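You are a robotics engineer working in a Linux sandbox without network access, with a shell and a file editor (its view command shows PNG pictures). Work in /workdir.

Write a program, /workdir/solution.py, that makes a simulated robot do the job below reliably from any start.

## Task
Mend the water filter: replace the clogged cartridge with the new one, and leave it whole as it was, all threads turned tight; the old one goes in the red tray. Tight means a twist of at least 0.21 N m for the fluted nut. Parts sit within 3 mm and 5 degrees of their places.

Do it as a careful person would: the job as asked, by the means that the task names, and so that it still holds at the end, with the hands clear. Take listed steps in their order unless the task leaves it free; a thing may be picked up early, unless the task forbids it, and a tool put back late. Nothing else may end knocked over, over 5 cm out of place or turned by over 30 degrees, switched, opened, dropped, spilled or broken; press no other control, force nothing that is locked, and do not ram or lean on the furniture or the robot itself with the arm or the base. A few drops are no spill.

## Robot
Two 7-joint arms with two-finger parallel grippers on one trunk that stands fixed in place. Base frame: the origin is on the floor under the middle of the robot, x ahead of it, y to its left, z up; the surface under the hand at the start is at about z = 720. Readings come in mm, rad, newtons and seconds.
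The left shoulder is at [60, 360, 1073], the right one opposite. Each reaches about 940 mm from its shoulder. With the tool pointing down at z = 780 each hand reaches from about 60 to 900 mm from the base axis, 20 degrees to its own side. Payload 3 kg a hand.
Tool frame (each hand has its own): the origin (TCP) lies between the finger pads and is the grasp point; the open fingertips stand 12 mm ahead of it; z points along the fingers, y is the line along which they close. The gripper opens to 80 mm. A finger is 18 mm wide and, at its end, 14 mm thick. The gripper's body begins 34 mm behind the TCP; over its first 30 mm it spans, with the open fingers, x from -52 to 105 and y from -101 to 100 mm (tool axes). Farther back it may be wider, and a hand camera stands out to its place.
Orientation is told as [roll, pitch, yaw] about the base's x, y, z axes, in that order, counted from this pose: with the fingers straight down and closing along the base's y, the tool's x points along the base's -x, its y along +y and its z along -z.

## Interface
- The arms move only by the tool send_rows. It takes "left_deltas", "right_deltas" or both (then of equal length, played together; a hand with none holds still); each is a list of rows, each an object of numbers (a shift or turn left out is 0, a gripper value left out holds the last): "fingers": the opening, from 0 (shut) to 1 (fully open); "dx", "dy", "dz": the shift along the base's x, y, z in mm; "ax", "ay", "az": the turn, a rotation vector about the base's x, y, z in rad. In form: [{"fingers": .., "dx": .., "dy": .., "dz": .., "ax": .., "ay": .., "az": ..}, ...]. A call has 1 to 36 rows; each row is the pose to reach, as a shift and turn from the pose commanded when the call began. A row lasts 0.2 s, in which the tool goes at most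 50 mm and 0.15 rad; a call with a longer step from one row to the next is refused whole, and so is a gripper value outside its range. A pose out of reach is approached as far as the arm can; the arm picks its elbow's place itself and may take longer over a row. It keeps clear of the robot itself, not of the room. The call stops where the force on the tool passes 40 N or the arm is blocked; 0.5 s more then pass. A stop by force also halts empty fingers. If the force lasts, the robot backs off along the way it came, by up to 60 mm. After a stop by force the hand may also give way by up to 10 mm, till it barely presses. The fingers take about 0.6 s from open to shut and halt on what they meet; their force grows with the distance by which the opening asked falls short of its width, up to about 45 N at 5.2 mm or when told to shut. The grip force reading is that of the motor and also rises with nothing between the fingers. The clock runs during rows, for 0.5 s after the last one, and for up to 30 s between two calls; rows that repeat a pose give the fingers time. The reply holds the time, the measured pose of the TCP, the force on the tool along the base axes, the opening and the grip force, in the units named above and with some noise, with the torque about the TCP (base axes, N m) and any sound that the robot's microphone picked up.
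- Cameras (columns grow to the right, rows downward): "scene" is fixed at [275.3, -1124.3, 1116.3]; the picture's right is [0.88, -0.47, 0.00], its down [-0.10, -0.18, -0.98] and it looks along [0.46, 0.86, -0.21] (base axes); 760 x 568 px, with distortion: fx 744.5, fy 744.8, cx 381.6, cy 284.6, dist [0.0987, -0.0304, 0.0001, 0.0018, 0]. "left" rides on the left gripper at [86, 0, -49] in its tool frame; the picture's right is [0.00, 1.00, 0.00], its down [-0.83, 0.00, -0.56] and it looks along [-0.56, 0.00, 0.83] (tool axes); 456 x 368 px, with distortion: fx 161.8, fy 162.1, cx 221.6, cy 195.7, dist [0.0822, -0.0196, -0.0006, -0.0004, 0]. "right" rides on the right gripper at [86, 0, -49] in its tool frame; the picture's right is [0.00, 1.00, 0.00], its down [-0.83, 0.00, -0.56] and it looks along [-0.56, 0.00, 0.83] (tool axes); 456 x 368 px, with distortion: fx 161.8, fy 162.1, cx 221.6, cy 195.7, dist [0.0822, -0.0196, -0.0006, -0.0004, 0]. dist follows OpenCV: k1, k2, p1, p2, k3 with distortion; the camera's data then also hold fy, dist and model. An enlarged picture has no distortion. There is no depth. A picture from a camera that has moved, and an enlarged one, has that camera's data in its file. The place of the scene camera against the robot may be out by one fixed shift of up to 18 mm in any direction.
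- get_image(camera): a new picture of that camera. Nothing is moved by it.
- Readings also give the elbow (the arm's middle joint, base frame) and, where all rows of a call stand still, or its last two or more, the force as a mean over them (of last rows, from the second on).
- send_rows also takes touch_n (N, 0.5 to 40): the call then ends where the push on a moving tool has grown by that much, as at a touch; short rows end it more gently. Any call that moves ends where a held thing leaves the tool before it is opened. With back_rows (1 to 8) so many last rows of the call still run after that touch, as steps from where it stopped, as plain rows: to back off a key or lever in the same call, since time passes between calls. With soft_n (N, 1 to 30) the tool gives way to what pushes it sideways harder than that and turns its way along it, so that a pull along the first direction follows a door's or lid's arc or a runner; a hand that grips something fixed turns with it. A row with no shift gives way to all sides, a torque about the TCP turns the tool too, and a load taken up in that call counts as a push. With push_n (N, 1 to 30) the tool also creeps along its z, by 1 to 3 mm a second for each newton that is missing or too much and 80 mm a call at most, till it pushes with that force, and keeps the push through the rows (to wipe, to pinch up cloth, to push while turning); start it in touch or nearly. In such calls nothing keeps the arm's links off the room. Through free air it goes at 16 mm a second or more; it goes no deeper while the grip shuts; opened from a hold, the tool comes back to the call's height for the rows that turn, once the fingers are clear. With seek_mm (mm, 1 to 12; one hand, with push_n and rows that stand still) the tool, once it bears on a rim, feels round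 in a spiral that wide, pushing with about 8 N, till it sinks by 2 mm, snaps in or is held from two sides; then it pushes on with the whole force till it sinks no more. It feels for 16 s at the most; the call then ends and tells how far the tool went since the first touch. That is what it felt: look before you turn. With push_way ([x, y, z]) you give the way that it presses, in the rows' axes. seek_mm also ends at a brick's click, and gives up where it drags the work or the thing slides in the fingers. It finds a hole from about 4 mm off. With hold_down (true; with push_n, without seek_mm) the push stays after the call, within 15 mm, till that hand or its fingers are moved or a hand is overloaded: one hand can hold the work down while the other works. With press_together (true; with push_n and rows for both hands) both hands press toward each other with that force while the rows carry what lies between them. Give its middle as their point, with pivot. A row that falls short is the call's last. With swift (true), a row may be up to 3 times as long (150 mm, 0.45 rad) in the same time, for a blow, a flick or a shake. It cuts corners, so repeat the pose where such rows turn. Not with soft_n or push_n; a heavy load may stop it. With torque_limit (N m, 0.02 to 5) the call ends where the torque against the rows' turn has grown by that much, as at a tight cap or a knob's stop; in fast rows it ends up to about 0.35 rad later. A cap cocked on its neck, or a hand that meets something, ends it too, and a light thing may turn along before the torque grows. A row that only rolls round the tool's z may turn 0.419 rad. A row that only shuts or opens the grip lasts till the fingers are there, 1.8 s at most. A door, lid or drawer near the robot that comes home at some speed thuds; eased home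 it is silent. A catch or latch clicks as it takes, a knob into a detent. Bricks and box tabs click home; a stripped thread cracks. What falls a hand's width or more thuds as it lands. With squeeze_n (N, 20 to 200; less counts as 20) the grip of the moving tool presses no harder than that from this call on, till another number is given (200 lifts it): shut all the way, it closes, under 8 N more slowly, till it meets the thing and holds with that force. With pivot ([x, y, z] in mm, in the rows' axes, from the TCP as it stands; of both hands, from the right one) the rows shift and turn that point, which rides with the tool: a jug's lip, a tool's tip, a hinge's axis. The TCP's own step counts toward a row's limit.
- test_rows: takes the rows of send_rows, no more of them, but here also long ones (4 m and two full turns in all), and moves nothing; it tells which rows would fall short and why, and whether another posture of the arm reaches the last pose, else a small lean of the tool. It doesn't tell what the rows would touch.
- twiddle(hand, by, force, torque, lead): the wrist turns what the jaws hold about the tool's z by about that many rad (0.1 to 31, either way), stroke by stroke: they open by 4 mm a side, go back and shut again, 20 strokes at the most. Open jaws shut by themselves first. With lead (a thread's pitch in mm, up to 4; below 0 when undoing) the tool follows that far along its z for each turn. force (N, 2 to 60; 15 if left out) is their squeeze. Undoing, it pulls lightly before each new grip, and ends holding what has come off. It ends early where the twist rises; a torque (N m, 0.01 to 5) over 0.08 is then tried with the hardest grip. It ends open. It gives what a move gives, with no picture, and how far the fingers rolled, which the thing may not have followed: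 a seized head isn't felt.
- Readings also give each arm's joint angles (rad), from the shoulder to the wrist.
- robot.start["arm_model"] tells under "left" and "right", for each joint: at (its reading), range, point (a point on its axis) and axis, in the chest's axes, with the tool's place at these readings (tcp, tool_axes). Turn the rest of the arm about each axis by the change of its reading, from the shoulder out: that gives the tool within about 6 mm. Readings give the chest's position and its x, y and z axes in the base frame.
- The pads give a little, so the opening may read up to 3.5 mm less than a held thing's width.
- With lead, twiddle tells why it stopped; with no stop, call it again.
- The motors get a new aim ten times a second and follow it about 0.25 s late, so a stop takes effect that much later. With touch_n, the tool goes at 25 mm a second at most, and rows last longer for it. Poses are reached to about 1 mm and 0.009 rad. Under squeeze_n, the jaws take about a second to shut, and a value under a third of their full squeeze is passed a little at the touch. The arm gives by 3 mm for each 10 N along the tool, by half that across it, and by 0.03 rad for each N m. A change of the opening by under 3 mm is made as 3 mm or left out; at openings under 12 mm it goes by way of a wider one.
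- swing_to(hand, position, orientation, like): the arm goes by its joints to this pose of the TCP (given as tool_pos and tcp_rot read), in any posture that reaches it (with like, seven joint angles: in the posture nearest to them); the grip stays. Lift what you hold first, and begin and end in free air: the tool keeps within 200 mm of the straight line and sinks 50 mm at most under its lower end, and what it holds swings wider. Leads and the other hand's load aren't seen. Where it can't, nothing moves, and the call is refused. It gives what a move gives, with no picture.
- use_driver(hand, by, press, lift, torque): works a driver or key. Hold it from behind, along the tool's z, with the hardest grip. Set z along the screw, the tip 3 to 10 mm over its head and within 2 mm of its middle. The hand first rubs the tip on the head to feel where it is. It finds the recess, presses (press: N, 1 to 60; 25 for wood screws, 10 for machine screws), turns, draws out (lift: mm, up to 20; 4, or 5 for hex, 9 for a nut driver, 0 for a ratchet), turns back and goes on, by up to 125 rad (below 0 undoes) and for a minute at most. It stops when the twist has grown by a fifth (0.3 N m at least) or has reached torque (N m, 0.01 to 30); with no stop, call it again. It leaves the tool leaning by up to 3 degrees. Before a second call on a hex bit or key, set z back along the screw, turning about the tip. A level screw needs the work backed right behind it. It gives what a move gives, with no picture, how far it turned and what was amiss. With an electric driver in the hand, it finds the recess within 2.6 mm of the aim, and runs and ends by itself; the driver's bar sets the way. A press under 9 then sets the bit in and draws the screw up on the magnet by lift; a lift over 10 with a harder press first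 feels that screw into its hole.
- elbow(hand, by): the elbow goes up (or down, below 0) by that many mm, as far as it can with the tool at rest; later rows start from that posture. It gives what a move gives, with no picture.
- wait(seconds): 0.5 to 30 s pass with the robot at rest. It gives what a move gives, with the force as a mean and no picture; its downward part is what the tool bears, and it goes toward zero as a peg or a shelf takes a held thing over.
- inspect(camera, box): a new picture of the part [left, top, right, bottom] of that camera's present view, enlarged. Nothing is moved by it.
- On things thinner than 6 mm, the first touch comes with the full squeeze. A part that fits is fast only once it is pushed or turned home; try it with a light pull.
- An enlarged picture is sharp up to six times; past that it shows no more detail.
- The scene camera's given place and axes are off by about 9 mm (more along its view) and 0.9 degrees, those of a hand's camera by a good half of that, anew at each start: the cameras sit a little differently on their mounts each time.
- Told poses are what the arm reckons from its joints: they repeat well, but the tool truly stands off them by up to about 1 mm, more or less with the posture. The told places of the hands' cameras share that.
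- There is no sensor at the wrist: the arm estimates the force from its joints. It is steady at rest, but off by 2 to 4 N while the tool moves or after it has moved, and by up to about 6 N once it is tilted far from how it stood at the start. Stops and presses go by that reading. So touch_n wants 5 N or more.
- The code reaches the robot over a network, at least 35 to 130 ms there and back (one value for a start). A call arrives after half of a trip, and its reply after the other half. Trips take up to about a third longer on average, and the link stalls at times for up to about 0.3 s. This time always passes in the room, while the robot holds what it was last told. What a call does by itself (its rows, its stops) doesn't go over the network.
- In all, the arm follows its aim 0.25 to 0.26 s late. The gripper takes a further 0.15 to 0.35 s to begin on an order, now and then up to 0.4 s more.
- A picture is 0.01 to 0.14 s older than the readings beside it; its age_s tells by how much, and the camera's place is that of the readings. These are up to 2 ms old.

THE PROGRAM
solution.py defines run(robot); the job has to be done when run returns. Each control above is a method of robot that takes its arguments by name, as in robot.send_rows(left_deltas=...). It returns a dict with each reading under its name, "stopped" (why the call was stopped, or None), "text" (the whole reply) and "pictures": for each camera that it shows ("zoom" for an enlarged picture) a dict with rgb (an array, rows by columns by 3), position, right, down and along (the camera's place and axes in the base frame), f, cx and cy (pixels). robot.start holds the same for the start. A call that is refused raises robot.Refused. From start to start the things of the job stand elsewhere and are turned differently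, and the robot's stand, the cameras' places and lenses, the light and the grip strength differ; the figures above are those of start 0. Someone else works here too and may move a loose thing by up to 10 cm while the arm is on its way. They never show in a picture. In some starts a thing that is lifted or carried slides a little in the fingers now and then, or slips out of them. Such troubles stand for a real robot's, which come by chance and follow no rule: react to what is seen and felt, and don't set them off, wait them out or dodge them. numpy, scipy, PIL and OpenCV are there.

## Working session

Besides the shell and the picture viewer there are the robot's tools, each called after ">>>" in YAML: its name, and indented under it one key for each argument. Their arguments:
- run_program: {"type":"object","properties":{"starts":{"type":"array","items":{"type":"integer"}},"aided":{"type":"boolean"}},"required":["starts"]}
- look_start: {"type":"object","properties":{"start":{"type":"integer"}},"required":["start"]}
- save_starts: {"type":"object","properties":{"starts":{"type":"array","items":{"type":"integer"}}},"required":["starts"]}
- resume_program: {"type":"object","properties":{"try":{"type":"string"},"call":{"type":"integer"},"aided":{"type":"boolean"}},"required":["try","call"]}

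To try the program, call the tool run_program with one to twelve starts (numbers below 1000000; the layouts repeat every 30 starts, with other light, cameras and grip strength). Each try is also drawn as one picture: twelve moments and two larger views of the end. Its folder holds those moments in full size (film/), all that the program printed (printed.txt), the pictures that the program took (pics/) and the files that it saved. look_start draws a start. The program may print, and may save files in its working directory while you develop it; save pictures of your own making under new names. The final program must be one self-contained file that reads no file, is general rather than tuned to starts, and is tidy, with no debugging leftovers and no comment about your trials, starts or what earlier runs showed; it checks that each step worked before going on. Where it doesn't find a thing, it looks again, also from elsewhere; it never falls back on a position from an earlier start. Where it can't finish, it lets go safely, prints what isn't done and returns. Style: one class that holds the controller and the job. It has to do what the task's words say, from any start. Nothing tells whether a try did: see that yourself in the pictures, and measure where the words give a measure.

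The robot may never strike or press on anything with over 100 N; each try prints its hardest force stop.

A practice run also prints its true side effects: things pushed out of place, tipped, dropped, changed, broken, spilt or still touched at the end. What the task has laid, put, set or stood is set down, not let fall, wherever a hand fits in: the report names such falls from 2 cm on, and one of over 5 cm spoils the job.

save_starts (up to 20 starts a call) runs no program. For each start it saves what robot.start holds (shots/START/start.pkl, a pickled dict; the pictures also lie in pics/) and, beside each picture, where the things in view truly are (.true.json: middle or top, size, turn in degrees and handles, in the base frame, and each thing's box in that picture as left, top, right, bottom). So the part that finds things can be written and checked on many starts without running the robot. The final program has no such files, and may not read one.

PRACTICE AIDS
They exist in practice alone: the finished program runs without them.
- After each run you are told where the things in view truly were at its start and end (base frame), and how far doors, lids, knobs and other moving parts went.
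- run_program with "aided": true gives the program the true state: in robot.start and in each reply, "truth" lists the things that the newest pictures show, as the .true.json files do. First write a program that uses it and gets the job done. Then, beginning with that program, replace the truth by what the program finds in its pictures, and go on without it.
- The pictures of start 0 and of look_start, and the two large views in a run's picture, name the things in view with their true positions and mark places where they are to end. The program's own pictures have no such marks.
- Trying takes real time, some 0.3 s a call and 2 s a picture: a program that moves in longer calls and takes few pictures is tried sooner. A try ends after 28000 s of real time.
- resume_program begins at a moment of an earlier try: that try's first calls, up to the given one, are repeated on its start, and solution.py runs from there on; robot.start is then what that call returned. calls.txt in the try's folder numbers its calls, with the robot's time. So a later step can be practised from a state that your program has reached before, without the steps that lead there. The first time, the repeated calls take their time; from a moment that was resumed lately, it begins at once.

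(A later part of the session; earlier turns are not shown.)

```bash
cd /workdir; cat dev/vis.py
```

```text
import contextlib
import itertools
from types import SimpleNamespace

import cv2
import numpy as np
from scipy.ndimage import gaussian_filter1d
from scipy.spatial.transform import Rotation

UP = np.array([0.0, 0.0, 1.0])
TABLE = 720.0

# Each part is a pile of rings about its axis: radius, bottom, top and kind. A "line" is a circle on a face.
SHAPES = {
    "base": [(65.5, 3, 19.4, "solid"), (35.9, 28.2, 35.9, "solid"), (30.8, 36, 36, "line"),
             (4, 28, 162.8, "solid"), (3, 164, 164, "line")],
    "old": [(22.3, 0, 7.35, "solid"), (22, 7.35, 77.65, "solid"), (22.3, 77.65, 85, "solid"),
            (7, 0, 0, "line"), (7, 85, 85, "line")],
    "cap": [(19, 0, 9, "solid"), (12, 9, 14, "solid"), (5.1, 0, 0, "line"), (5.1, 14, 14, "line")],
    "housing": [(29, 0, 100, "clear"), (29, 100, 108, "solid"), (17, 108, 124, "solid"), (5, 124, 124, "line")],
    "nut": [(9.1, 0, 6, "solid"), (14.8, 6.4, 15.4, "fluted"), (13.76, 6, 6, "line"), (13.76, 17, 17, "line"),
            (5.2, 0, 0, "line"), (5.2, 17, 17, "line"), (4.3, 16.3, 16.3, "line")],
}
SHAPES["new"] = SHAPES["old"]
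CARTRIDGES = ("old", "new")
SEATS = {"base": 0, "old": 28, "new": 28, "cap": 113, "housing": 28, "nut": 152}
SPOUT = np.array([(54, 30), (64, 48), (75, 58), (85, 70), (85, 84), (85, 98), (85, 110), (90, 121),
                  (100, 125), (110, 125), (120, 125), (130, 124)], float)
INLET_ANGLE = np.radians(100)
WORK_CENTRE, WORK_HALF = (730, -50), (310, 650)
# The colours that give a part away, the area (mm^2) that they cover, and their place along its axis.
MARKS = {"nut": (["black"], 800, 10), "cap": (["black"], 1200, 6), "housing": (["blue"], 2300, 111),
         "old": (["brown", "blue"], 3000, 45), "new": (["pale", "blue"], 3300, 45)}


def unit(v):
    return v / np.maximum(np.linalg.norm(v, axis=-1, keepdims=True), 1e-9)


def level(heading):
    return np.stack([np.cos(heading), np.sin(heading), 0 * heading], -1)


def turn(vector):
    return Rotation.from_rotvec(vector).as_matrix()


def stack(names):
    return [(r, lo + SEATS[n], hi + SEATS[n], c) for n in names for r, lo, hi, c in SHAPES[n]]


def project(pic, points):
    local = (points - pic.eye) @ pic.axes.T
    return pic.centre + pic.f * local[..., :2] / np.maximum(local[..., 2:], 1.0)


def sample(image, pixels, blend=cv2.INTER_LINEAR):
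    flat = pixels.reshape(-1, 2).astype(np.float32)
    grid = np.resize(flat, (len(flat) // 1024 + 1, 1024, 2))
    values = cv2.remap(image, grid, None, blend, borderMode=cv2.BORDER_REPLICATE)
    return values.reshape((-1,) + image.shape[2:])[:len(flat)].reshape(pixels.shape[:-1] + image.shape[2:])


def hand_boxes(gap):
    """Opposite corners of the pads, the fingers and the palm in the tool frame."""
    boxes = [((-22, -100, -50), (22, 100, -33))]
    for side in (-1, 1):
        for (x0, y0, z0), (x1, y1, z1) in (((-10, -1, -10), (10, 15, 13)), ((-12, 5, -34), (12, 28, -10))):
            boxes.append(((x0, side * (y0 + gap / 2), z0), (x1, side * (y1 + gap / 2), z1)))
    return [np.array(box, float) for box in boxes]


def hidden_by_hand(pic, points):
    start = (points - pic.tcp) @ pic.tool
    ray = (pic.eye - pic.tcp) @ pic.tool - start
    ray[np.abs(ray) < 1e-6] = 1e-6
    hidden = np.zeros(len(points), bool)
    for low, high in pic.boxes:
        a, b = (low - start) / ray, (high - start) / ray
        enter, leave = np.minimum(a, b).max(1), np.maximum(a, b).min(1)
        hidden |= (enter < leave) & (leave > 0)
    return hidden


def outline(pic, shape, foot, axis):
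    """Points on the edges of a shape that the camera sees, the edges' normals, and how exact each edge is."""
    sight = pic.eye - foot
    eye_z = sight @ axis
    near = unit(sight - eye_z * axis + 1e-6)
    eye = np.array([sight @ near, 0, eye_z])
    points, tangents, trust = [], [], []
    for r, lo, hi, kind in shape:
        angle = np.linspace(0, 2 * np.pi, int(14 * r ** 0.6), endpoint=False)
        for z in {lo, hi}:
            points.append(np.c_[r * np.cos(angle), r * np.sin(angle), z + 0 * angle])
            tangents.append(np.c_[-np.sin(angle), np.cos(angle), 0 * angle])
        if hi > lo and eye[0] > r:
            z = np.linspace(lo + 1, hi - 1, int((hi - lo) ** 0.8))
            for side in (-1, 1):
                x = r * r / eye[0]
                points.append(np.c_[x + 0 * z, side * np.sqrt(r * r - x * x) + 0 * z, z])
                tangents.append(np.tile(UP, (len(z), 1)))
        trust += [0.03 if kind == "fluted" else 1.0] * (sum(map(len, points)) - len(trust))
    points, tangents = np.vstack(points), np.vstack(tangents)
    ray = eye - points
    ray[np.abs(ray[:, 2]) < 1e-6, 2] = 1e-6
    seen = np.ones(len(points), bool)
    closest = -(points[:, :2] * ray[:, :2]).sum(1) / (ray[:, :2] ** 2).sum(1)
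    for r, lo, hi, kind in shape:
        if kind not in ("line", "clear"):
            a, b = (lo + 0.02 - points[:, 2]) / ray[:, 2], (hi - 0.02 - points[:, 2]) / ray[:, 2]
            enter, leave = np.maximum(np.minimum(a, b), 0), np.minimum(np.maximum(a, b), 1)
            nearest = points[:, :2] + np.clip(closest, enter, leave)[:, None] * ray[:, :2]
            seen &= (enter >= leave) | (np.linalg.norm(nearest, axis=1) > r - 0.05)
    basis = np.array([near, np.cross(axis, near), axis])
    points, tangents = foot + points @ basis, tangents @ basis
    pixels = project(pic, points)
    seen &= ((pixels > 4) & (pixels < pic.size - 5)).all(1) & ~hidden_by_hand(pic, points)
    points, tangents = points[seen], tangents[seen]
    along = unit(project(pic, points + 0.1 * tangents) - pixels[seen])
    return points, np.c_[-along[:, 1], along[:, 0]], np.array(trust)[seen]


def edge_offsets(pic, points, normals, reach):
    """How far (mm) along each normal the nearest clear edge lies, and how clear it is (0 to 1)."""
    scale = pic.f / ((points - pic.eye) @ pic.axes[2])
    span = max(reach * np.median(scale), 2.0)
    steps = np.arange(-np.ceil(span) - 3, np.ceil(span) + 3.1, 0.5)
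    along = np.c_[normals[:, 1], -normals[:, 0]]
    pixels = (project(pic, points)[:, None, None] + normals[:, None, None] * steps[:, None, None]
              + along[:, None, None] * np.arange(-2, 3)[:, None])
    profile = sample(pic.tone, pixels).mean(2)
    profile /= profile.mean(1, keepdims=True)
    slope = 2 * np.linalg.norm(gaussian_filter1d(profile, 2.0, axis=1, order=1), axis=2)
    peak = np.zeros_like(slope, bool)
    peak[:, 1:-1] = (slope[:, 1:-1] >= slope[:, :-2]) & (slope[:, 1:-1] > slope[:, 2:])
    clarity = slope ** 2 / (slope ** 2 + pic.grain ** 2)
    merit = peak * (np.abs(steps) <= span) * clarity * slope ** 0.3 * np.exp(-(steps / span) ** 2)
    rows, best = np.arange(len(points)), np.clip(merit.argmax(1), 1, len(steps) - 2)
    a, b, c = (slope[rows, best + k] for k in (-1, 0, 1))
    offset = steps[best] + 0.25 * np.clip((a - c) / np.minimum(a - 2 * b + c, -1e-9), -1, 1)
    return offset / scale, clarity[rows, best] * (merit[rows, best] > 0)


def edge_terms(pic, shape, foot, axis, reach):
    """Edge points, the direction in space that each one measures, its misfit (mm) and weight, and a score."""
    points, normals, trust = outline(pic, shape, foot, axis)
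    offsets, clarity = edge_offsets(pic, points, normals, reach)
    local = (points - pic.eye) @ pic.axes.T
    senses = np.c_[normals, -(normals * local[:, :2]).sum(1) / local[:, 2]] @ pic.axes
    score = (clarity * (np.abs(offsets) < 0.4)) @ trust / max(trust.sum(), 100)
    score *= min(edge_support(pic, points, normals) / 0.3, 1)
    return points, senses, offsets, clarity * trust, score


def robust_step(jacobian, offsets, clarity, width, drift, sigma):
    """Least-squares step that shuns outliers; drift is how far the unknowns are from their prior."""
    step = np.zeros(len(sigma))
    for _ in range(5):
        weight = clarity / (1 + ((offsets - jacobian @ step) / width) ** 2) ** 2 / 0.6 ** 2
        normal = jacobian.T @ (jacobian * weight[:, None]) + np.diag(sigma ** -2.0)
        step = np.linalg.solve(normal, jacobian.T @ (weight * offsets) - drift / sigma ** 2)
    return step


def edge_support(pic, points, normals):
    """Mean edge strength under each set of points."""
    pixels = project(pic, points)
    xx, xy, yy = np.moveaxis(sample(pic.edges, pixels, cv2.INTER_NEAREST), -1, 0)
    nx, ny = normals.T
    across = nx * nx * xx + 2 * nx * ny * xy + ny * ny * yy
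    return (np.maximum(4 * across - 3 * (xx + yy), 0) / (xx + yy + pic.grain ** 2)).mean(-1)


def fit_shape(pic, shape, foot, axis, shift, lean=0.0, hinge=None, pivot=None):
    """Pose of a shape in a close picture. It is sought within shift (x, y, z in mm) of foot,
    and within lean (rad) of axis, turned about the hinge through pivot."""
    shift = np.array(shift, float)
    pivot = foot if pivot is None else pivot
    hinge = np.array([0.0, 1.0, 0.0]) if hinge is None else hinge
    stride = max(1.0, (np.prod(2 * shift + 1) * (1 + lean / 0.012) / 12000) ** (1 / 3))
    grid = np.array(list(itertools.product(*(np.arange(-(s // stride), s // stride + 1) * stride
                                             for s in shift))))
    trials = []
    for angle in np.linspace(-lean, lean, 1 + 2 * int(lean / 0.02)):
        swing = turn(hinge * angle)
        start = pivot + swing @ (foot - pivot)
        points, normals, _ = outline(pic, shape, start, swing @ axis)
        if len(points) < 30:
            continue
        skip = slice(None, None, len(points) // 250 + 1)
        support = edge_support(pic, points[skip] + grid[:, None], normals[skip])
        trials.append((support.max(), start + grid[support.argmax()], swing @ axis))
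    if not trials:
        return SimpleNamespace(foot=foot, axis=axis, score=0.0)
    _, found, way = max(trials, key=lambda t: t[0])
    sigma = np.r_[np.maximum(shift, 0.2), np.full(3, max(lean, 1e-5))]
    for reach in (1.5 * stride, 1.2, 0.8, 0.6, 0.6):
        points, senses, offsets, clarity, score = edge_terms(pic, shape, found, way, reach)
        jacobian = np.c_[senses, np.cross(points - found, senses)]
        step = robust_step(jacobian, offsets, clarity, reach / 2,
                           np.r_[found - foot, np.cross(axis, way)], sigma)
        found, way = found + step[:3], turn(step[3:]) @ way
    return SimpleNamespace(foot=found, axis=way, score=score)


def aim(pic, error):
    """Places a picture's camera, given the error of its mount (shift and turn in its own axes)."""
    pic.eye = pic.told_eye + error[:3] @ pic.told_axes
    pic.axes = turn(error[3:]).T @ pic.told_axes


def make_picture(raw, tcp, tool, boxes, error):
    tone = raw["rgb"].astype(np.float32) + 20
    soft = cv2.GaussianBlur(np.log(tone), (0, 0), 1.3)
    gx, gy = (cv2.Sobel(soft, cv2.CV_32F, *order, scale=1 / 8) for order in ((1, 0), (0, 1)))
    edges = np.dstack([(gx * gx).sum(2), (gx * gy).sum(2), (gy * gy).sum(2)])
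    pic = SimpleNamespace(
        rgb=raw["rgb"], tone=tone, edges=cv2.GaussianBlur(edges, (0, 0), 1.0), grain=0.02,
        f=raw["f"], centre=np.array([raw["cx"], raw["cy"]]), size=np.array(tone.shape[1::-1]),
        told_eye=np.array(raw["position"], float),
        told_axes=np.array([raw["right"], raw["down"], raw["along"]], float),
        tcp=tcp, tool=tool, boxes=boxes)
    aim(pic, error)
    pic.clear = np.full(tone.shape[:2], 255, np.uint8)
    for low, high in boxes:
        corners = tcp + np.array(list(itertools.product(*zip(low, high)))) @ tool.T
        cv2.fillConvexPoly(pic.clear, cv2.convexHull(np.round(project(pic, corners)).astype(np.int32)), 0)
    return pic


def solve_mount(pics, shape, foot):
    """Error of a hand camera's mount, from several views of one upright shape."""
    sigma = np.array([5, 5, 5, 0.01, 0.01, 0.01, 20, 20, 1.0])
    state = np.zeros(9)
    fits = [fit_shape(pic, shape, foot, UP, (25, 25, 12)) for pic in pics]
    terms = [edge_terms(pic, shape, fit.foot, UP, 0.6) for pic, fit in zip(pics, fits)]
    for round_ in range(8):
        rows, misses, weights, scores = [], [], [], []
        for pic, fit, seen in zip(pics, fits, terms):
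            if round_ == 0:
                points, senses, offsets, clarity, score = seen
                offsets, width = offsets + senses @ (fit.foot - foot), 3.0
            else:
                width = max(0.3, 1.2 - 0.2 * round_)
                points, senses, offsets, clarity, score = edge_terms(pic, shape, foot + state[6:], UP, 2 * width)
            rows.append(np.c_[-senses @ pic.axes.T, -np.cross(points - pic.eye, senses) @ pic.axes.T, senses])
            misses.append(offsets)
            weights.append(clarity)
            scores.append(score)
        state += robust_step(np.vstack(rows), np.hstack(misses), np.hstack(weights), width, state, sigma)
        for pic in pics:
            aim(pic, state[:6])
    return state[:6], foot + state[6:], scores


def soft_step(x):
    return 0.5 + 0.5 * np.tanh(x)


def colour_maps(pic):
    """How well each pixel fits each colour, judged against the table's blue in the same picture."""
    if not hasattr(pic, "colours"):
        red, green, blue = np.moveaxis(np.log(cv2.GaussianBlur(pic.rgb.astype(np.float32), (0, 0), 0.6) + 8), 2, 0)
        bluish = (red - blue < -0.25) & (red - blue > -1.0)
        if bluish.sum() < 500:
            bluish[:] = True
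        warmth = red - blue - np.median((red - blue)[bluish])
        light = green - np.median(green[bluish])
        is_red = soft_step((red - green - 0.8) / 0.1)
        grey = soft_step((warmth - 0.28) / 0.08) * soft_step((1.05 - warmth) / 0.12)
        pic.colours = {
            "table": soft_step((0.2 - np.abs(warmth)) / 0.04) * soft_step((light + 0.8) / 0.1),
            "pale": grey * soft_step((light + 0.35) / 0.15),
            "black": (soft_step((warmth - 0.15) / 0.1) * soft_step((-0.45 - light) / 0.12)
                      * soft_step((0.32 - red + green) / 0.06)),
            "blue": soft_step((-0.15 - warmth) / 0.08),
            "brown": soft_step((warmth - 0.7) / 0.12) * (1 - is_red) * soft_step((0.3 - light) / 0.1),
            "red": is_red}
    return pic.colours


def in_view(pic, points):
    pixels = project(pic, points)
    inside = ((pixels >= 0) & (pixels < pic.size - 1)).all(-1) & ((points - pic.eye) @ pic.axes[2] > 1)
    return inside & (sample(pic.clear, pixels, cv2.INTER_NEAREST) > 0)


def colour_at(pic, colour, points):
    return sample(colour_maps(pic)[colour], project(pic, points))


def colour_share(pic, colour, points):
    """The share of the points in view, in each row of points, that have the colour."""
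    seen = in_view(pic, points)
    return (colour_at(pic, colour, points) * seen).sum(-1) / np.maximum(seen.sum(-1), points.shape[-2] / 2)


def disc_score(pic, feet):
    """For each place, how well the picture shows the near side of the filter's pale disc there."""
    toward = np.arctan2(*(pic.eye - feet).T[1::-1])
    rim = level(toward[:, None] + np.radians(np.arange(-120, 121, 20)))
    return (colour_share(pic, "pale", feet[:, None] + 53 * rim + 23 * UP)
            * colour_share(pic, "table", feet[:, None] + 80 * rim + 5 * UP))


def at_height(pic, pixel, z):
    ray = np.r_[(pixel - pic.centre) / pic.f, 1] @ pic.axes
    return pic.eye + ray * (z - pic.eye[2]) / min(ray[2], -0.05)


def patches(pic, name, balls):
    """Likelihood and middle pixel of each patch that may be the part; the balls hide known things."""
    colours, area, _ = MARKS[name]
    maps, known = colour_maps(pic), np.zeros_like(pic.clear)
    sphere = unit(np.array([v for v in itertools.product((-1, 0, 1), repeat=3) if any(v)], float))
    for *middle, radius in balls[(balls[:, :3] - pic.eye) @ pic.axes[2] > 60]:
        cv2.fillConvexPoly(known, cv2.convexHull(project(pic, middle + (radius + 3) * sphere).astype(np.int32)), 1)
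    mask = (sum(maps[colour] for colour in colours) > 0.5) & (pic.clear > 0) & (known == 0)
    mask = cv2.morphologyEx(mask.astype(np.uint8), cv2.MORPH_CLOSE, np.ones((3, 3)))
    count, labels, stats, middles = cv2.connectedComponentsWithStats(
        cv2.morphologyEx(mask, cv2.MORPH_OPEN, np.ones((3, 3))))
    ground = np.maximum(np.maximum(maps["table"], maps["red"]), 0.7 * known)
    found = []
    for k in range(1, count):
        sight = at_height(pic, middles[k], TABLE + 25) - pic.eye
        scale = sight @ pic.axes[2] / pic.f
        size = stats[k, cv2.CC_STAT_AREA] * scale ** 2 * (unit(sight) @ pic.axes[2])
        if 0.15 < size / area < 4:
            distance = scale * cv2.distanceTransform((labels != k).astype(np.uint8), cv2.DIST_L2, 3)
            around = ground[(distance > 6) & (distance < 24)].mean()
            if around > 0.4:
                found.append((around * np.exp(-np.log(size / area) ** 2 / 1.5), middles[k]))
    return sorted(found, key=lambda patch: -patch[0])


def resting_axes(name):
    """The ways a part can come to rest: its axis, and how far round the vertical that may be off."""
    axes = [(UP, 0.0)] + ([(-UP, 0.0)] if name in ("cap", "nut") else [])
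    for slope in (0, np.pi / 4) if name == "nut" else (0,):
        for heading in np.radians(np.arange(-75, 90 if name in CARTRIDGES else 270, 30)):
            axes.append((np.cos(slope) * level(heading) + np.sin(slope) * UP, 0.27))
    return axes


def depth_below(name, axis):
    """How far a part's lowest point lies under its foot."""
    across = np.hypot(*axis[:2])
    return max(r * across - z * axis[2] for r, lo, hi, _ in SHAPES[name] for z in (lo, hi))


def fit_patch(pic, name, pixel, floor):
    """The resting pose of a part that fits best where its patch of colour lies."""
    station, fits = MARKS[name][2], []
    for axis, spread in resting_axes(name):
        anchor = at_height(pic, pixel, floor + depth_below(name, axis) + station * axis[2])
        fit = fit_shape(pic, SHAPES[name], anchor - station * axis, axis, (13, 13, 3), spread, UP, anchor)
        fit.axis = np.r_[np.hypot(*axis[:2]) * unit(fit.axis[:2]), axis[2]]
        fit.score -= 0.08 * max(abs(fit.foot[2] - depth_below(name, axis) - floor) - 2, 0)
        fits.append(fit)
    return max(fits, key=lambda fit: fit.score)


def table_grid(centre, half, step):
    x, y = np.meshgrid(*(c + np.arange(-h, h + 1, step) for c, h in zip(centre, half)), indexing="ij")
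    return np.dstack([x, y, np.full(x.shape, TABLE)])


def find_tray(pic):
    """Middle and heading of the red tray, if the picture shows all of it."""
    grid = table_grid(WORK_CENTRE, WORK_HALF, 3) + 22 * UP
    red = (colour_at(pic, "red", grid) > 0.5) & in_view(pic, grid)
    count, labels = cv2.connectedComponents(cv2.dilate(red.astype(np.uint8), np.ones((7, 7))))
    for k in range(1, count):
        cells = grid[red & (labels == k)][:, :2].astype(np.float32)
        middle, (a, b), angle = cv2.minAreaRect(cells)
        corners = np.c_[cv2.boxPoints((middle, (a + 6, b + 6), angle)), np.full(4, TABLE + 22)]
        if 135 < max(a, b) < 190 and 98 < min(a, b) < 150 and in_view(pic, corners).all():
            return np.r_[middle, TABLE], np.radians(angle + (90 if a < b else 0))
    return None


def spout_points(foot, heading):
    return foot + np.outer(SPOUT[:, 0], level(heading)) + np.outer(SPOUT[:, 1], UP)


def spout_score(pic, foot, heading):
    """How much a thin tube and the inlet stub stand out from the table at this heading."""
    tube = spout_points(foot, heading)[2:]
    pixels = project(pic, tube)
    along = unit(np.gradient(pixels, axis=0))
    across = np.c_[-along[:, 1], along[:, 0]] * pic.f / ((tube - pic.eye) @ pic.axes[2])[:, None]
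    other = 1 - colour_maps(pic)["table"]
    inner = np.max([sample(other, pixels + k * across) for k in (-3, 0, 3)], axis=0)
    outer = np.max([sample(other, pixels + k * across) for k in (-11, 11)], axis=0)
    pale = colour_at(pic, "pale", foot + 11 * UP + 78 * level(heading + INLET_ANGLE + np.array([0, -0.2, 0.2])))
    return (inner * (1 - outer) * in_view(pic, tube)).mean() + 0.3 * pale[0] * (1 - pale[1:].max())
```

```bash
cd /workdir; sed -n 1,520p dev/job.py
```

```text
SIDES = {"left": 1, "right": -1}
FINGERS_DOWN = np.diag([-1.0, 1.0, -1.0])
ROW_TIME = 0.2
ROD_TOP = 164.0
THREAD_START = 159.5
THREAD_PITCH = 1.25
TIGHTENING_TORQUE = 0.45
CRUISE = TABLE + 178
TRAY_FLOOR = 4.0
TRAY_HALF = np.array([72.0, 52.0])
LABELS = {"nut": "fluted nut", "housing": "housing", "cap": "sealing cap",
          "old": "clogged cartridge", "new": "new cartridge"}
STEPS = [("nut", "table"), ("housing", "table"), ("cap", "table"), ("old", "tray"),
         ("new", "rod"), ("cap", "rod"), ("housing", "rod"), ("nut", "rod")]

# Standing, a part is held with the fingertips `tips` over its foot, where it is `width` wide. Lying, it is
# carried at `balance` along its axis, and stood up by its `end` (place and width) in a `swing` of so many degrees
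# at most. The hand's pitches (degrees) are those for the rod, for the table, and for the end of that swing.
GRIPS = {
    "nut": SimpleNamespace(tips=3, width=30, play=18, balance=11, end=(13, 30), swing=70,
                           rod=[0], table=[0, 25], stood=[28]),
    "cap": SimpleNamespace(tips=10, width=24, play=8, balance=4.5, end=(9, 38), swing=70,
                           rod=[0], table=[0], stood=[28]),
    "housing": SimpleNamespace(tips=109.5, width=34, play=18, balance=72, end=(124, 34), swing=90,
                               rod=[0, 10, 20], table=[0, 10, 20, 30], stood=[32, 45, 55]),
    "old": SimpleNamespace(tips=62, width=44, play=18, balance=42, end=(77, 44), swing=90,
                           rod=[45, 40], table=[0, 15, 25, 35, 40, 45], stood=[32, 40, 45]),
}
GRIPS["new"] = GRIPS["old"]

# Where both hands look from for an overview: how far ahead, and how far to the left for each.
OVERVIEWS = [(640, (200, -250)), (720, (60, -100)), (560, (380, -450))]
# The hand's offset from the filter (outward, sideways, up), its pitch and its spin (degrees).
CALIBRATION_VIEWS = [((-20, 35, 235), 0, -70), ((-10, 0, 205), 0, 0), ((-20, -30, 235), 0, 80),
                     ((-30, 0, 240), 0, 150), ((-30, 0, 260), 0, 0), ((-45, 30, 230), 40, 0)]
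# Where a part is passed from hand to hand, and the spin and joint angles of each hand as it faces the other.
HANDOVER = np.array([660.0, 0.0, 1030.0])
FACING = {"left": (0.0, [0.2, 0.55, 0.1, 1.8, 1.75, 1.3, -0.8]),
          "right": (-np.pi / 2, [0.2, 0.55, 0.1, 1.8, 1.75, 1.3, 0.8])}
# Boxes in the tool frame: palm, palm's back, cable box, camera and flange.
HAND_BULK = [((-23, -102, -50), (23, 102, -34)), ((-32, -102, -105), (32, 102, -50)),
             ((-52, -25, -95), (0, 25, -55)), ((30, -22, -100), (114, 22, -58)), ((-55, -55, -260), (55, 55, -105))]
# Balls along the forearm: distance back from the wrist, offset toward the trunk, and radius.
FOREARM = np.array([(0, 0, 58), (0, 78, 56), (60, 92, 42), (120, 80, 44), (180, 45, 56), (240, 0, 62), (310, 0, 62)])


def attitude(heading, pitch, spin):
    """Tool axes (columns) of a hand spun about its fingers, pitched outward and then turned to heading."""
    angles = np.stack(np.broadcast_arrays(spin, -pitch, heading), -1)
    return Rotation.from_euler("zyz", angles).as_matrix() @ FINGERS_DOWN


def from_shoulder(hand, point):
    return point - np.array([60.0, 360.0 * SIDES[hand], 1073.0])


def bearing(hand, point):
    offset = from_shoulder(hand, point)
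    return np.arctan2(offset[..., 1], offset[..., 0])


def beside(hand, point, offset):
    """A point shifted outward from the hand's shoulder, to the left of that line, and upward."""
    heading = bearing(hand, point)
    return point + offset[0] * level(heading) + offset[1] * level(heading + np.pi / 2) + offset[2] * UP


def tool_at(hand, tcp, angles):
    """The fingers always stay in the upright plane through the shoulder, which keeps the arm in it too."""
    return attitude(bearing(hand, tcp), *angles)


def wound(hand, spin):
    """The same spin, counted the way that the last joint can reach it."""
    middle = -SIDES[hand] * np.pi / 4
    return middle + (spin - middle + np.pi) % (2 * np.pi) - np.pi


def arm_posture(hand, tcp, pitch):
    """The wrist's place, the direction up the forearm, and the reach (mm) left outward and inward."""
    upper, fore = 326.6, 392.8
    wrist = beside(hand, tcp, (-207 * np.sin(pitch) - 88 * np.cos(pitch), 0, 207 * np.cos(pitch) - 88 * np.sin(pitch)))
    stretch = np.linalg.norm(from_shoulder(hand, wrist), axis=-1)
    at_wrist = np.arccos(np.clip((fore ** 2 + stretch ** 2 - upper ** 2) / (2 * fore * stretch), -1, 1))
    slope = np.arcsin(from_shoulder(hand, wrist)[..., 2] / stretch) - at_wrist - 0.21
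    back = -np.cos(slope)[..., None] * level(bearing(hand, tcp)) - np.sin(slope)[..., None] * UP
    bend = pitch - np.pi / 2 - slope
    return wrist, back, upper + fore - stretch, np.minimum(stretch - 330, 450 * (0.576 - bend))


def hand_bulk(opening):
    return np.sort(np.array(hand_boxes(opening)[1:] + HAND_BULK), axis=1)


def hand_hang(angles, opening):
    """How far the hand's lowest point lies under the TCP."""
    return -(hand_bulk(opening) * attitude(0.0, *angles)[2]).min(1).sum(1).min()


def arm_room(hand, tcp, angles, opening, balls):
    """For each TCP and each ball (x, y, z, radius), the ball's distance (mm) from hand and forearm."""
    local = (balls[:, :3] - tcp[:, None]) @ tool_at(hand, tcp, angles)
    gaps = [np.linalg.norm(local - np.clip(local, low, high), axis=2) for low, high in hand_bulk(opening)]
    wrist, back, _, _ = arm_posture(hand, tcp, angles[0])
    inward = level(bearing(hand, tcp) - SIDES[hand] * np.pi / 2)
    gaps += [np.linalg.norm(balls[:, :3] - (wrist + along * back + aside * inward)[:, None], axis=2) - radius - 8
             for along, aside, radius in FOREARM]
    return np.min(gaps, axis=0) - balls[:, 3]


def size_of(name):
    return max(ring[0] for ring in SHAPES[name]), max(ring[2] for ring in SHAPES[name])


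def balls_along(points, radius):
    return np.c_[points, np.full(len(points), radius)]


def part_balls(name, foot, axis):
    radius, height = size_of(name)
    inset = min(radius, height) / 2
    return balls_along(foot + np.outer(np.linspace(inset, height - inset, int(height // 25) + 1), axis), radius)


def foot_offset(name, axis):
    """From the spot on the floor under a resting part's balance point to its foot."""
    return np.r_[-GRIPS[name].balance * axis[:2], depth_below(name, axis)]


def grip_point(name, axis, pitch):
    """The TCP's offset from a resting part's spot, and the part's width there. Here x points outward."""
    grip, diameter = GRIPS[name], 2 * size_of(name)[0]
    if abs(axis[2]) > 0.9:
        tips, width = (grip.tips, grip.width) if axis[2] > 0 else (4, diameter)
        return np.array([-6.5 * np.sin(pitch), 0, tips + 12 * np.cos(pitch) + 9 * abs(np.sin(pitch))]), width
    station, width = grip.end if pitch < 0 else (grip.balance, diameter)
    return foot_offset(name, axis) + station * axis + (3.5 + 12 * max(pitch, 0)) * UP, width


def swing_up(name, axis):
    """The hand's swing that stands a lying part up. A low part drops flat by itself from the last few degrees."""
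    return min(np.arctan2(np.hypot(*axis[:2]), axis[2]), np.radians(GRIPS[name].swing))


def opening_for(name, width):
    return width + (GRIPS[name].play if width == GRIPS[name].width else 18)


def comfort(margin):
    """The worth of a margin: the first few millimetres count most."""
    return margin + 5 * np.minimum(margin, 10)


def best_of(moves):
    return max(moves, key=lambda move: move.merit, default=None)


class FilterRepair:
    """Takes the water filter apart, swaps its cartridge and builds it up again.

    A step that goes wrong raises RuntimeError; the job then takes stock afresh and tries again.
    A hand's angles are its pitch (outward from straight down) and its spin about the fingers.
    """

    def __init__(self, robot):
        self.robot = robot
        self.reading = dict(robot.start)
        self.lenses = {hand: self.read_lens(hand) for hand in SIDES}
        self.mount_errors = {hand: np.zeros(6) for hand in SIDES}
        self.grid = table_grid(WORK_CENTRE, WORK_HALF, 5)
        self.bare = self.base = self.spout = self.tray = self.held = self.lost = self.working = None
        self.stack = ["base", "old", "cap", "housing", "nut"]
        self.parts = {}
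        self.placed = {}
        self.above_rod = 0.0

    # ---- Moving ----

    def call(self, control, **arguments):
        try:
            reply = getattr(self.robot, control)(**arguments)
        except self.robot.Refused as refusal:
            raise RuntimeError(f"the robot refused a call ({refusal})") from refusal
        self.reading.update(reply)
        return reply

    def pose(self, hand):
        rotation = Rotation.from_euler("xyz", self.reading[f"{hand}_tcp_rot"]).as_matrix()
        return np.array(self.reading[f"{hand}_tool_pos"], float), rotation @ FINGERS_DOWN

    def gap(self, hand):
        return self.reading[f"{hand}_finger_gap"]

    def trim(self, hand):
        """The turn of the hand, in its own frame, that makes up for the lean of its load in the fingers."""
        return turn(np.cross(self.held.axis, self.held.planned_axis)) if self.carries(hand) else np.eye(3)

    def tool_for(self, hand, tcp, angles):
        return tool_at(hand, tcp, angles) @ self.trim(hand)

    def angles(self, hand):
        position, tool = self.pose(hand)
        local = turn(-bearing(hand, position) * UP) @ tool @ self.trim(hand).T
        joints = self.reading[f"{hand}_joint angles"]
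        spin, rough = np.arctan2(-local[1, 0], local[1, 1]), SIDES[hand] * (joints[6] + joints[4] * np.cos(joints[5]))
        return np.array([np.arctan2(local[0, 2], -local[2, 2]), spin + 2 * np.pi * round((rough - spin) / (2 * np.pi))])

    def glide(self, hand, goal, angles=None, speed=150, opening=None, **limits):
        """Moves in a straight line. Returns why the move was stopped, or None."""
        (start, tool), first = self.pose(hand), self.angles(hand)
        swing = np.zeros(2) if angles is None else angles - first
        askew = Rotation.from_matrix(tool @ self.tool_for(hand, start, first).T).as_rotvec()
        sweep = np.linalg.norm(swing) + abs(bearing(hand, goal) - bearing(hand, start)) + np.linalg.norm(askew)
        count = int(max(np.linalg.norm(goal - start) / (speed * ROW_TIME), sweep / 0.13)) + 1
        for batch in np.array_split(np.arange(1, count + 1) / count, int(max(count / 35, sweep / 2.6)) + 1):
            position, tool = self.pose(hand)
            rows = []
            for share in [*batch, batch[-1]]:
                tcp, turned = start + share * (goal - start), tool
                if angles is not None:
                    turned = turn((1 - share) * askew) @ self.tool_for(hand, tcp, first + share * swing)
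                step = np.r_[tcp - position, Rotation.from_matrix(turned @ tool.T).as_rotvec()]
                rows.append(dict(zip(("dx", "dy", "dz", "ax", "ay", "az"), step.tolist())))
            if opening is not None:
                rows[0]["fingers"] = opening / 80
            stopped = self.call("send_rows", **{f"{hand}_deltas": rows}, **limits)["stopped"]
            if stopped:
                return stopped
        return None

    def move(self, hand, goal, angles=None, speed=150, opening=None, within=5.0):
        """A move through free air, corrected until the hand is there. Going down among things, it stops at a touch."""
        for _ in range(3):
            among_things = goal[2] < min(self.pose(hand)[0][2] - 5, self.cruise_height(hand, self.angles(hand)) - 1)
            stopped = self.glide(hand, goal, angles, speed, opening, **({"touch_n": 15} if among_things else {}))
            if stopped or "leant on" in self.reading["text"]:
                raise RuntimeError(f"a move of the {hand} hand failed ({stopped or 'the arm met something'})")
            miss = np.linalg.norm(self.pose(hand)[0] - goal)
            if miss < within:
                break
        if miss > max(within, 3.0):
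            raise RuntimeError(f"the {hand} hand fell short of its goal")

    def feel_down(self, hand, goal, beyond, speed=15):
        """Lowers the hand to goal, or a little beyond, until it touches. Returns its height over goal."""
        for force in (6, 10):
            stopped = self.glide(hand, goal - beyond * UP, speed=speed, touch_n=force)
            height = self.pose(hand)[0][2] - goal[2]
            if height < 2 or "left the tool" in (stopped or ""):
                break
        return height

    def swing(self, hand, position, tool, joints):
        """Goes by the joints to a pose, in the posture nearest to the given one."""
        orientation = Rotation.from_matrix(tool @ FINGERS_DOWN).as_euler("xyz").tolist()
        stopped = self.call("swing_to", hand=hand, position=position.tolist(), orientation=orientation,
                            like=joints)["stopped"]
        if stopped:
            raise RuntimeError(f"a swing of the {hand} hand failed ({stopped})")

    def set_fingers(self, hand, opening, **limits):
        self.call("send_rows", **{f"{hand}_deltas": [{"fingers": opening / 80}] * 2}, **limits)

    def carries(self, hand):
        return self.held is not None and self.held.grip.hand == hand

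    def cruise_height(self, hand, angles):
        """Height at which the hand and its load pass over everything."""
        hang = hand_hang(angles, 80)
        if self.carries(hand):
            tool = attitude(0.0, *angles) @ self.trim(hand)
            hang = max(hang, depth_below(self.held.name, tool @ self.held.axis) - tool[2] @ self.held.foot)
        return CRUISE + self.above_rod + hang

    def pulled_in(self, hand, goal, angles):
        """The goal, drawn toward the shoulder as far as the arm's length requires."""
        while arm_posture(hand, goal, angles[0])[2] < 5 and np.hypot(*from_shoulder(hand, goal)[:2]) > 400:
            goal = beside(hand, goal, (-2, 0, 0))
        return goal

    def rise(self, hand, height, speed=80):
        position = self.pose(hand)[0]
        if position[2] < height - 1:
            self.move(hand, self.pulled_in(hand, np.r_[position[:2], height], self.angles(hand)), speed=speed)

    def travel(self, hand, goal, angles, opening=None):
        """Up, across and down, with the other hand out of the way."""
        if self.working not in (None, hand):
            self.park(self.working)
        self.working = hand
        goal, now = self.pulled_in(hand, goal, angles), self.angles(hand)
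        if np.linalg.norm((goal - self.pose(hand)[0])[:2]) > 10 or np.abs(now - angles).max() > 0.1:
            height = max(self.cruise_height(hand, now), self.cruise_height(hand, angles))
            self.rise(hand, height)
            self.move(hand, self.pulled_in(hand, np.r_[goal[:2], max(goal[2], height)], angles), angles, opening=opening)
            if goal[2] > height:
                return
        self.move(hand, goal, angles, speed=100, opening=opening)

    def park(self, hand):
        """Draws a hand back, high over its own side. A load keeps its attitude."""
        self.working = hand
        pitch = self.angles(hand)[0] if self.carries(hand) else 0.0
        self.travel(hand, np.array([520.0 + 100 * max(pitch, 0), 400.0 * SIDES[hand], 1080.0]), np.array([pitch, 0.0]))
        self.working = None

    # ---- Looking ----

    def read_lens(self, hand):
        """A hand camera's data, with its told place in the tool frame."""
        raw = self.call("get_image", camera=hand)["pictures"][hand]
        tcp, tool = self.pose(hand)
        return SimpleNamespace(
            eye=(raw["position"] - tcp) @ tool, axes=np.array([raw["right"], raw["down"], raw["along"]]) @ tool,
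            f=raw["f"], centre=np.array([raw["cx"], raw["cy"]]), bend=raw.get("dist", [0, 0])[:2],
            size=np.array(raw["rgb"].shape[1::-1]))

    def frame(self, hand, tcp, tool, middle, radius):
        """The box round a ball in the camera's view, or None if its middle is out of view."""
        lens = self.lenses[hand]
        local = lens.axes @ ((middle - tcp) @ tool - lens.eye) - self.mount_errors[hand][:3]
        if local[2] < 0.45 * np.linalg.norm(local):
            return None
        slope = local[:2] / local[2]
        square = slope @ slope
        pixel = lens.centre + lens.f * slope * (1 + lens.bend[0] * square + lens.bend[1] * square ** 2)
        if (pixel < 5).any() or (pixel > lens.size - 5).any():
            return None
        half = np.minimum(lens.size / lens.size[1] * max(30, lens.f * radius / local[2]), lens.size / 2)
        pixel = np.clip(pixel, half, lens.size - half)
        return [int(round(v)) for v in np.r_[pixel - half, pixel + half]]

    def look(self, hand, middle=None, radius=None, mask_load=True):
        """An undistorted picture of a ball, or of the camera's whole view."""
        box = [0, 0, *self.lenses[hand].size.tolist()]
        if middle is not None:
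            box = self.frame(hand, *self.pose(hand), middle, radius) or box
        raw = self.call("inspect", camera=hand, box=box)["pictures"]["zoom"]
        boxes = hand_boxes(self.gap(hand))
        if self.carries(hand) and mask_load:
            radius, height = size_of(self.held.name)
            ends = self.held.foot + np.outer([0, height], self.held.axis)
            spread = radius * np.sqrt(np.maximum(1 - self.held.axis ** 2, 0)) + 1
            boxes.append((ends.min(0) - spread, ends.max(0) + spread))
        return make_picture(raw, *self.pose(hand), boxes, self.mount_errors[hand])

    def overview(self, view):
        """Pictures from high up by the free hands. They show where the table is bare and where the tray is."""
        ahead, pics = view[0], []
        for hand, aside in zip(SIDES, view[1]):
            if not self.carries(hand):
                self.travel(hand, np.array([ahead, aside, 1060.0]), np.zeros(2), opening=80)
                pics.append(self.look(hand))
        seen = np.array([in_view(pic, self.grid) for pic in pics])
        bare = (seen & np.array([colour_at(pic, "table", self.grid) > 0.5 for pic in pics])).any(0)
        self.bare = bare if self.bare is None else np.where(seen.any(0), bare, self.bare)
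        trays = [(np.linalg.norm(tray[0] - pic.eye), tray) for pic in pics for tray in [find_tray(pic)] if tray]
        if trays:
            self.tray = min(trays, key=lambda entry: entry[0])[1]
        return pics

    def nearer_hand(self, point):
        free = [hand for hand in SIDES if not self.carries(hand)]
        return min(free, key=lambda hand: np.linalg.norm(from_shoulder(hand, point)))

    def find_base(self):
        """Finds the filter's foot and the heading of its spout."""
        feet = self.grid.reshape(-1, 3)
        for view in OVERVIEWS:
            scores = np.max([disc_score(pic, feet) for pic in self.overview(view)], axis=0)
            scores[feet[:, 0] > 930] = 0
            for _ in range(3):
                foot = feet[scores.argmax()]
                scores[np.linalg.norm(feet - foot, axis=1) < 60] = 0
                hand = self.nearer_hand(foot)
                self.travel(hand, beside(hand, foot, (-20, 0, 290)), np.zeros(2), opening=80)
                pic = self.look(hand, foot + 95 * UP, 95)
                fit = fit_shape(pic, stack(self.stack), foot, UP, (25, 25, 12), 0.015)
                if fit.score > 0.4:
                    self.base = np.r_[fit.foot[:2], TABLE]
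                    pic = self.look(hand, fit.foot + 60 * UP, 170)
                    self.spout = max(np.radians(np.arange(-180, 180, 2)), key=lambda a: spout_score(pic, fit.foot, a))
                    return
        raise RuntimeError("the filter was not found")

    def calibrate(self, hand):
        """Finds the error of a hand's camera, and the filter's exact place, from views all round it."""
        pics, middle = [], self.base + 130 * UP
        for offset, pitch, spin in CALIBRATION_VIEWS:
            angles = np.radians([pitch, -SIDES[hand] * spin])
            goal = self.pulled_in(hand, beside(hand, self.base, offset), angles)
            if self.frame(hand, goal, tool_at(hand, goal, angles), middle, 66):
                self.travel(hand, goal, angles, opening=80)
                pics.append(self.look(hand, middle, 66))
        error, foot, scores = solve_mount(pics, stack(self.stack), self.base)
        if np.median(scores) < 0.5:
            raise RuntimeError(f"the {hand} camera could not be calibrated")
        self.mount_errors[hand], self.base = error, np.r_[foot[:2], TABLE]

    def sight_base(self, hand):
        """The filter's foot, from where the hand is: by all that should be on it, or else by its disc alone."""
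        pic = self.look(hand, self.base + 85 * UP, 95)
        for shape in (stack(self.stack), SHAPES["base"][:2]):
            fit = fit_shape(pic, shape, self.base, UP, (8, 8, 1))
            if fit.score > 0.42:
                self.base = np.r_[fit.foot[:2], TABLE]
                return fit.foot
        raise RuntimeError("the filter is not as it was left")

    def view_rod(self, hand, angles):
        over = (-55 * np.sin(angles[0]), 0, ROD_TOP + self.above_rod + 50)
        self.travel(hand, beside(hand, self.base, over), angles, opening=80)
        return self.sight_base(hand)

    def sight_on_seat(self, hand, name):
        """A part's foot if it is on its seat on the rod or a little above, else None."""
        (radius, height), foot = size_of(name), self.base + (SEATS[name] + 4.5) * UP
        pic = self.look(hand, foot + height / 2 * UP, np.hypot(radius, 0.3 * height + 4.5) + 6)
        fit = fit_shape(pic, SHAPES[name], foot, UP, (3, 3, 7.5))
        return fit.foot if fit.score > 0.5 else None

    def sight_on_rod(self, hand, name):
        """The point straight under a part's top, at its foot's level, however it hangs on the rod; else None."""
        (radius, height), play = size_of(name), (ROD_TOP - SEATS[name]) / 2 + 2
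        foot, shape = self.base + (ROD_TOP - play) * UP, [ring for ring in SHAPES[name] if ring[3] != "clear"]
        pic = self.look(hand, foot + height / 2 * UP, np.hypot(radius, 0.6 * (height / 2 + play)) + 6)
        foot = fit_shape(pic, shape, foot, UP, (10, 10, play)).foot
        fit = fit_shape(pic, shape, foot, UP, (4, 4, 4), 0.15, pivot=foot + height * UP)
        return fit.foot + height * (fit.axis - UP) if fit.score > 0.55 else None

    def over_tray(self, point, inset=0):
        middle, heading = self.tray
        return (np.abs(level(heading + np.array([0, np.pi / 2])) @ (point - middle)) < TRAY_HALF - inset).all()

    def floor_at(self, point):
        """The height of what a part rests on at a point: the filter's disc, the tray or the table."""
        if np.hypot(*(point - self.base)[:2]) < 62:
            return TABLE + SEATS["old"]
        return TABLE + TRAY_FLOOR * self.over_tray(point)

    def top_of(self, name, part):
        return part.spot[2] + depth_below(name, part.axis) + depth_below(name, -part.axis)

    def note(self, name, foot, axis):
        self.parts[name] = SimpleNamespace(spot=foot - foot_offset(name, axis), axis=axis)

    def sight_part(self, hand, name, angles, close=True):
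        """Looks at a loose part, from close by where there is room, and corrects its place or forgets it."""
        part, (radius, height) = self.parts[name], size_of(name)
        lowest, safe = self.top_of(name, part) + hand_hang(angles, 80) + 25, self.cruise_height(hand, angles)
        for z in [*(np.arange(lowest, safe, 15) if close else []), safe]:
            tcp = self.pulled_in(hand, np.r_[part.spot[:2], z], angles)
            if arm_room(hand, tcp[None], angles, 80, self.obstacles(name, False)).min() > 8:
                break
        self.travel(hand, tcp, angles, opening=80)
        foot = part.spot + foot_offset(name, part.axis)
        middle = foot + height / 2 * part.axis
        pic = self.look(hand, middle, np.hypot(radius, height / 2) + 12)
        lying = abs(part.axis[2]) < 0.9
        fit = fit_shape(pic, SHAPES[name], foot, part.axis, (8, 8, 2), 0.1 * lying, UP, middle)
        if fit.score < 0.55 or abs(fit.foot[2] - foot[2]) > 4:
            del self.parts[name]
            raise RuntimeError(f"the {LABELS[name]} is not where it was")
        self.note(name, fit.foot, np.r_[np.hypot(*part.axis[:2]) * unit(fit.axis[:2]), part.axis[2]])

    def identify(self, name, point):
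        """Looks from near by at a patch of the part's colours, and notes the part if it is that."""
        hand = self.nearer_hand(point)
        self.travel(hand, np.r_[beside(hand, point, (-15, 0, 0))[:2], CRUISE + 15], np.zeros(2), opening=80)
        wide = self.look(hand, point, 130)
        near = [pixel for _, pixel in patches(wide, name, self.known_balls(name))
                if np.linalg.norm(at_height(wide, pixel, point[2]) - point) < 110]
        for pixel in near[:2]:
            middle = at_height(wide, pixel, TABLE + size_of(name)[1] / 2)
            pic = self.look(hand, middle, 0.75 * size_of(name)[1] + 25)
            fit = fit_patch(pic, name, project(pic, middle), self.floor_at(middle))
            if fit.score > 0.58:
                self.note(name, fit.foot, fit.axis)
                return True
        return False

    def search_rod(self, name):
        """Looks from high up whether a lost part has fallen onto the rod, and how far it stands above the tip."""
        hand = self.nearer_hand(self.base)
        self.travel(hand, beside(hand, self.base, (-40, 0, ROD_TOP + 135)), np.zeros(2), opening=80)
        foot, self.above_rod = self.sight_on_rod(hand, name), 0.0
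        if foot is not None:
            self.stack.append(name)
            self.above_rod = max(foot[2] + size_of(name)[1] - TABLE - ROD_TOP, 0.0)

    def search_table(self, name):
        """Looks for a part from one overview after the other. Returns whether it was found."""
        tried = []
        for view in OVERVIEWS:
            leads = [(likelihood, at_height(pic, pixel, TABLE + 25)) for pic in self.overview(view)
                     for likelihood, pixel in patches(pic, name, self.known_balls(name))]
            for _, point in sorted(leads, key=lambda lead: -lead[0])[:4]:
                if np.linalg.norm(point - self.base) < 700 and all(np.linalg.norm(point - old) > 15 for old in tried):
                    tried.append(point)
                    if self.identify(name, point):
                        return True
        return False

    def gauge_load(self):
        """Measures how the part sits in the fingers."""
        held, hand = self.held, self.held.grip.hand
        radius, height = size_of(held.name)
        tcp, tool = self.pose(hand)
        foot, axis = tcp + tool @ held.foot, tool @ held.axis
        pic = self.look(hand, foot + height / 2 * axis, np.hypot(radius, height / 2) + 8, mask_load=False)
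        for shift, lean in (((3, 3, 4), 0.06), ((5, 5, 12), 0.4)):
            fit = fit_shape(pic, SHAPES[held.name], foot, axis, shift, lean, pic.tool[:, 1], pic.tcp)
            if fit.score > 0.55:
                held.foot, held.axis = (fit.foot - pic.tcp) @ pic.tool, fit.axis @ pic.tool
                return

    # ---- Planning ----
```

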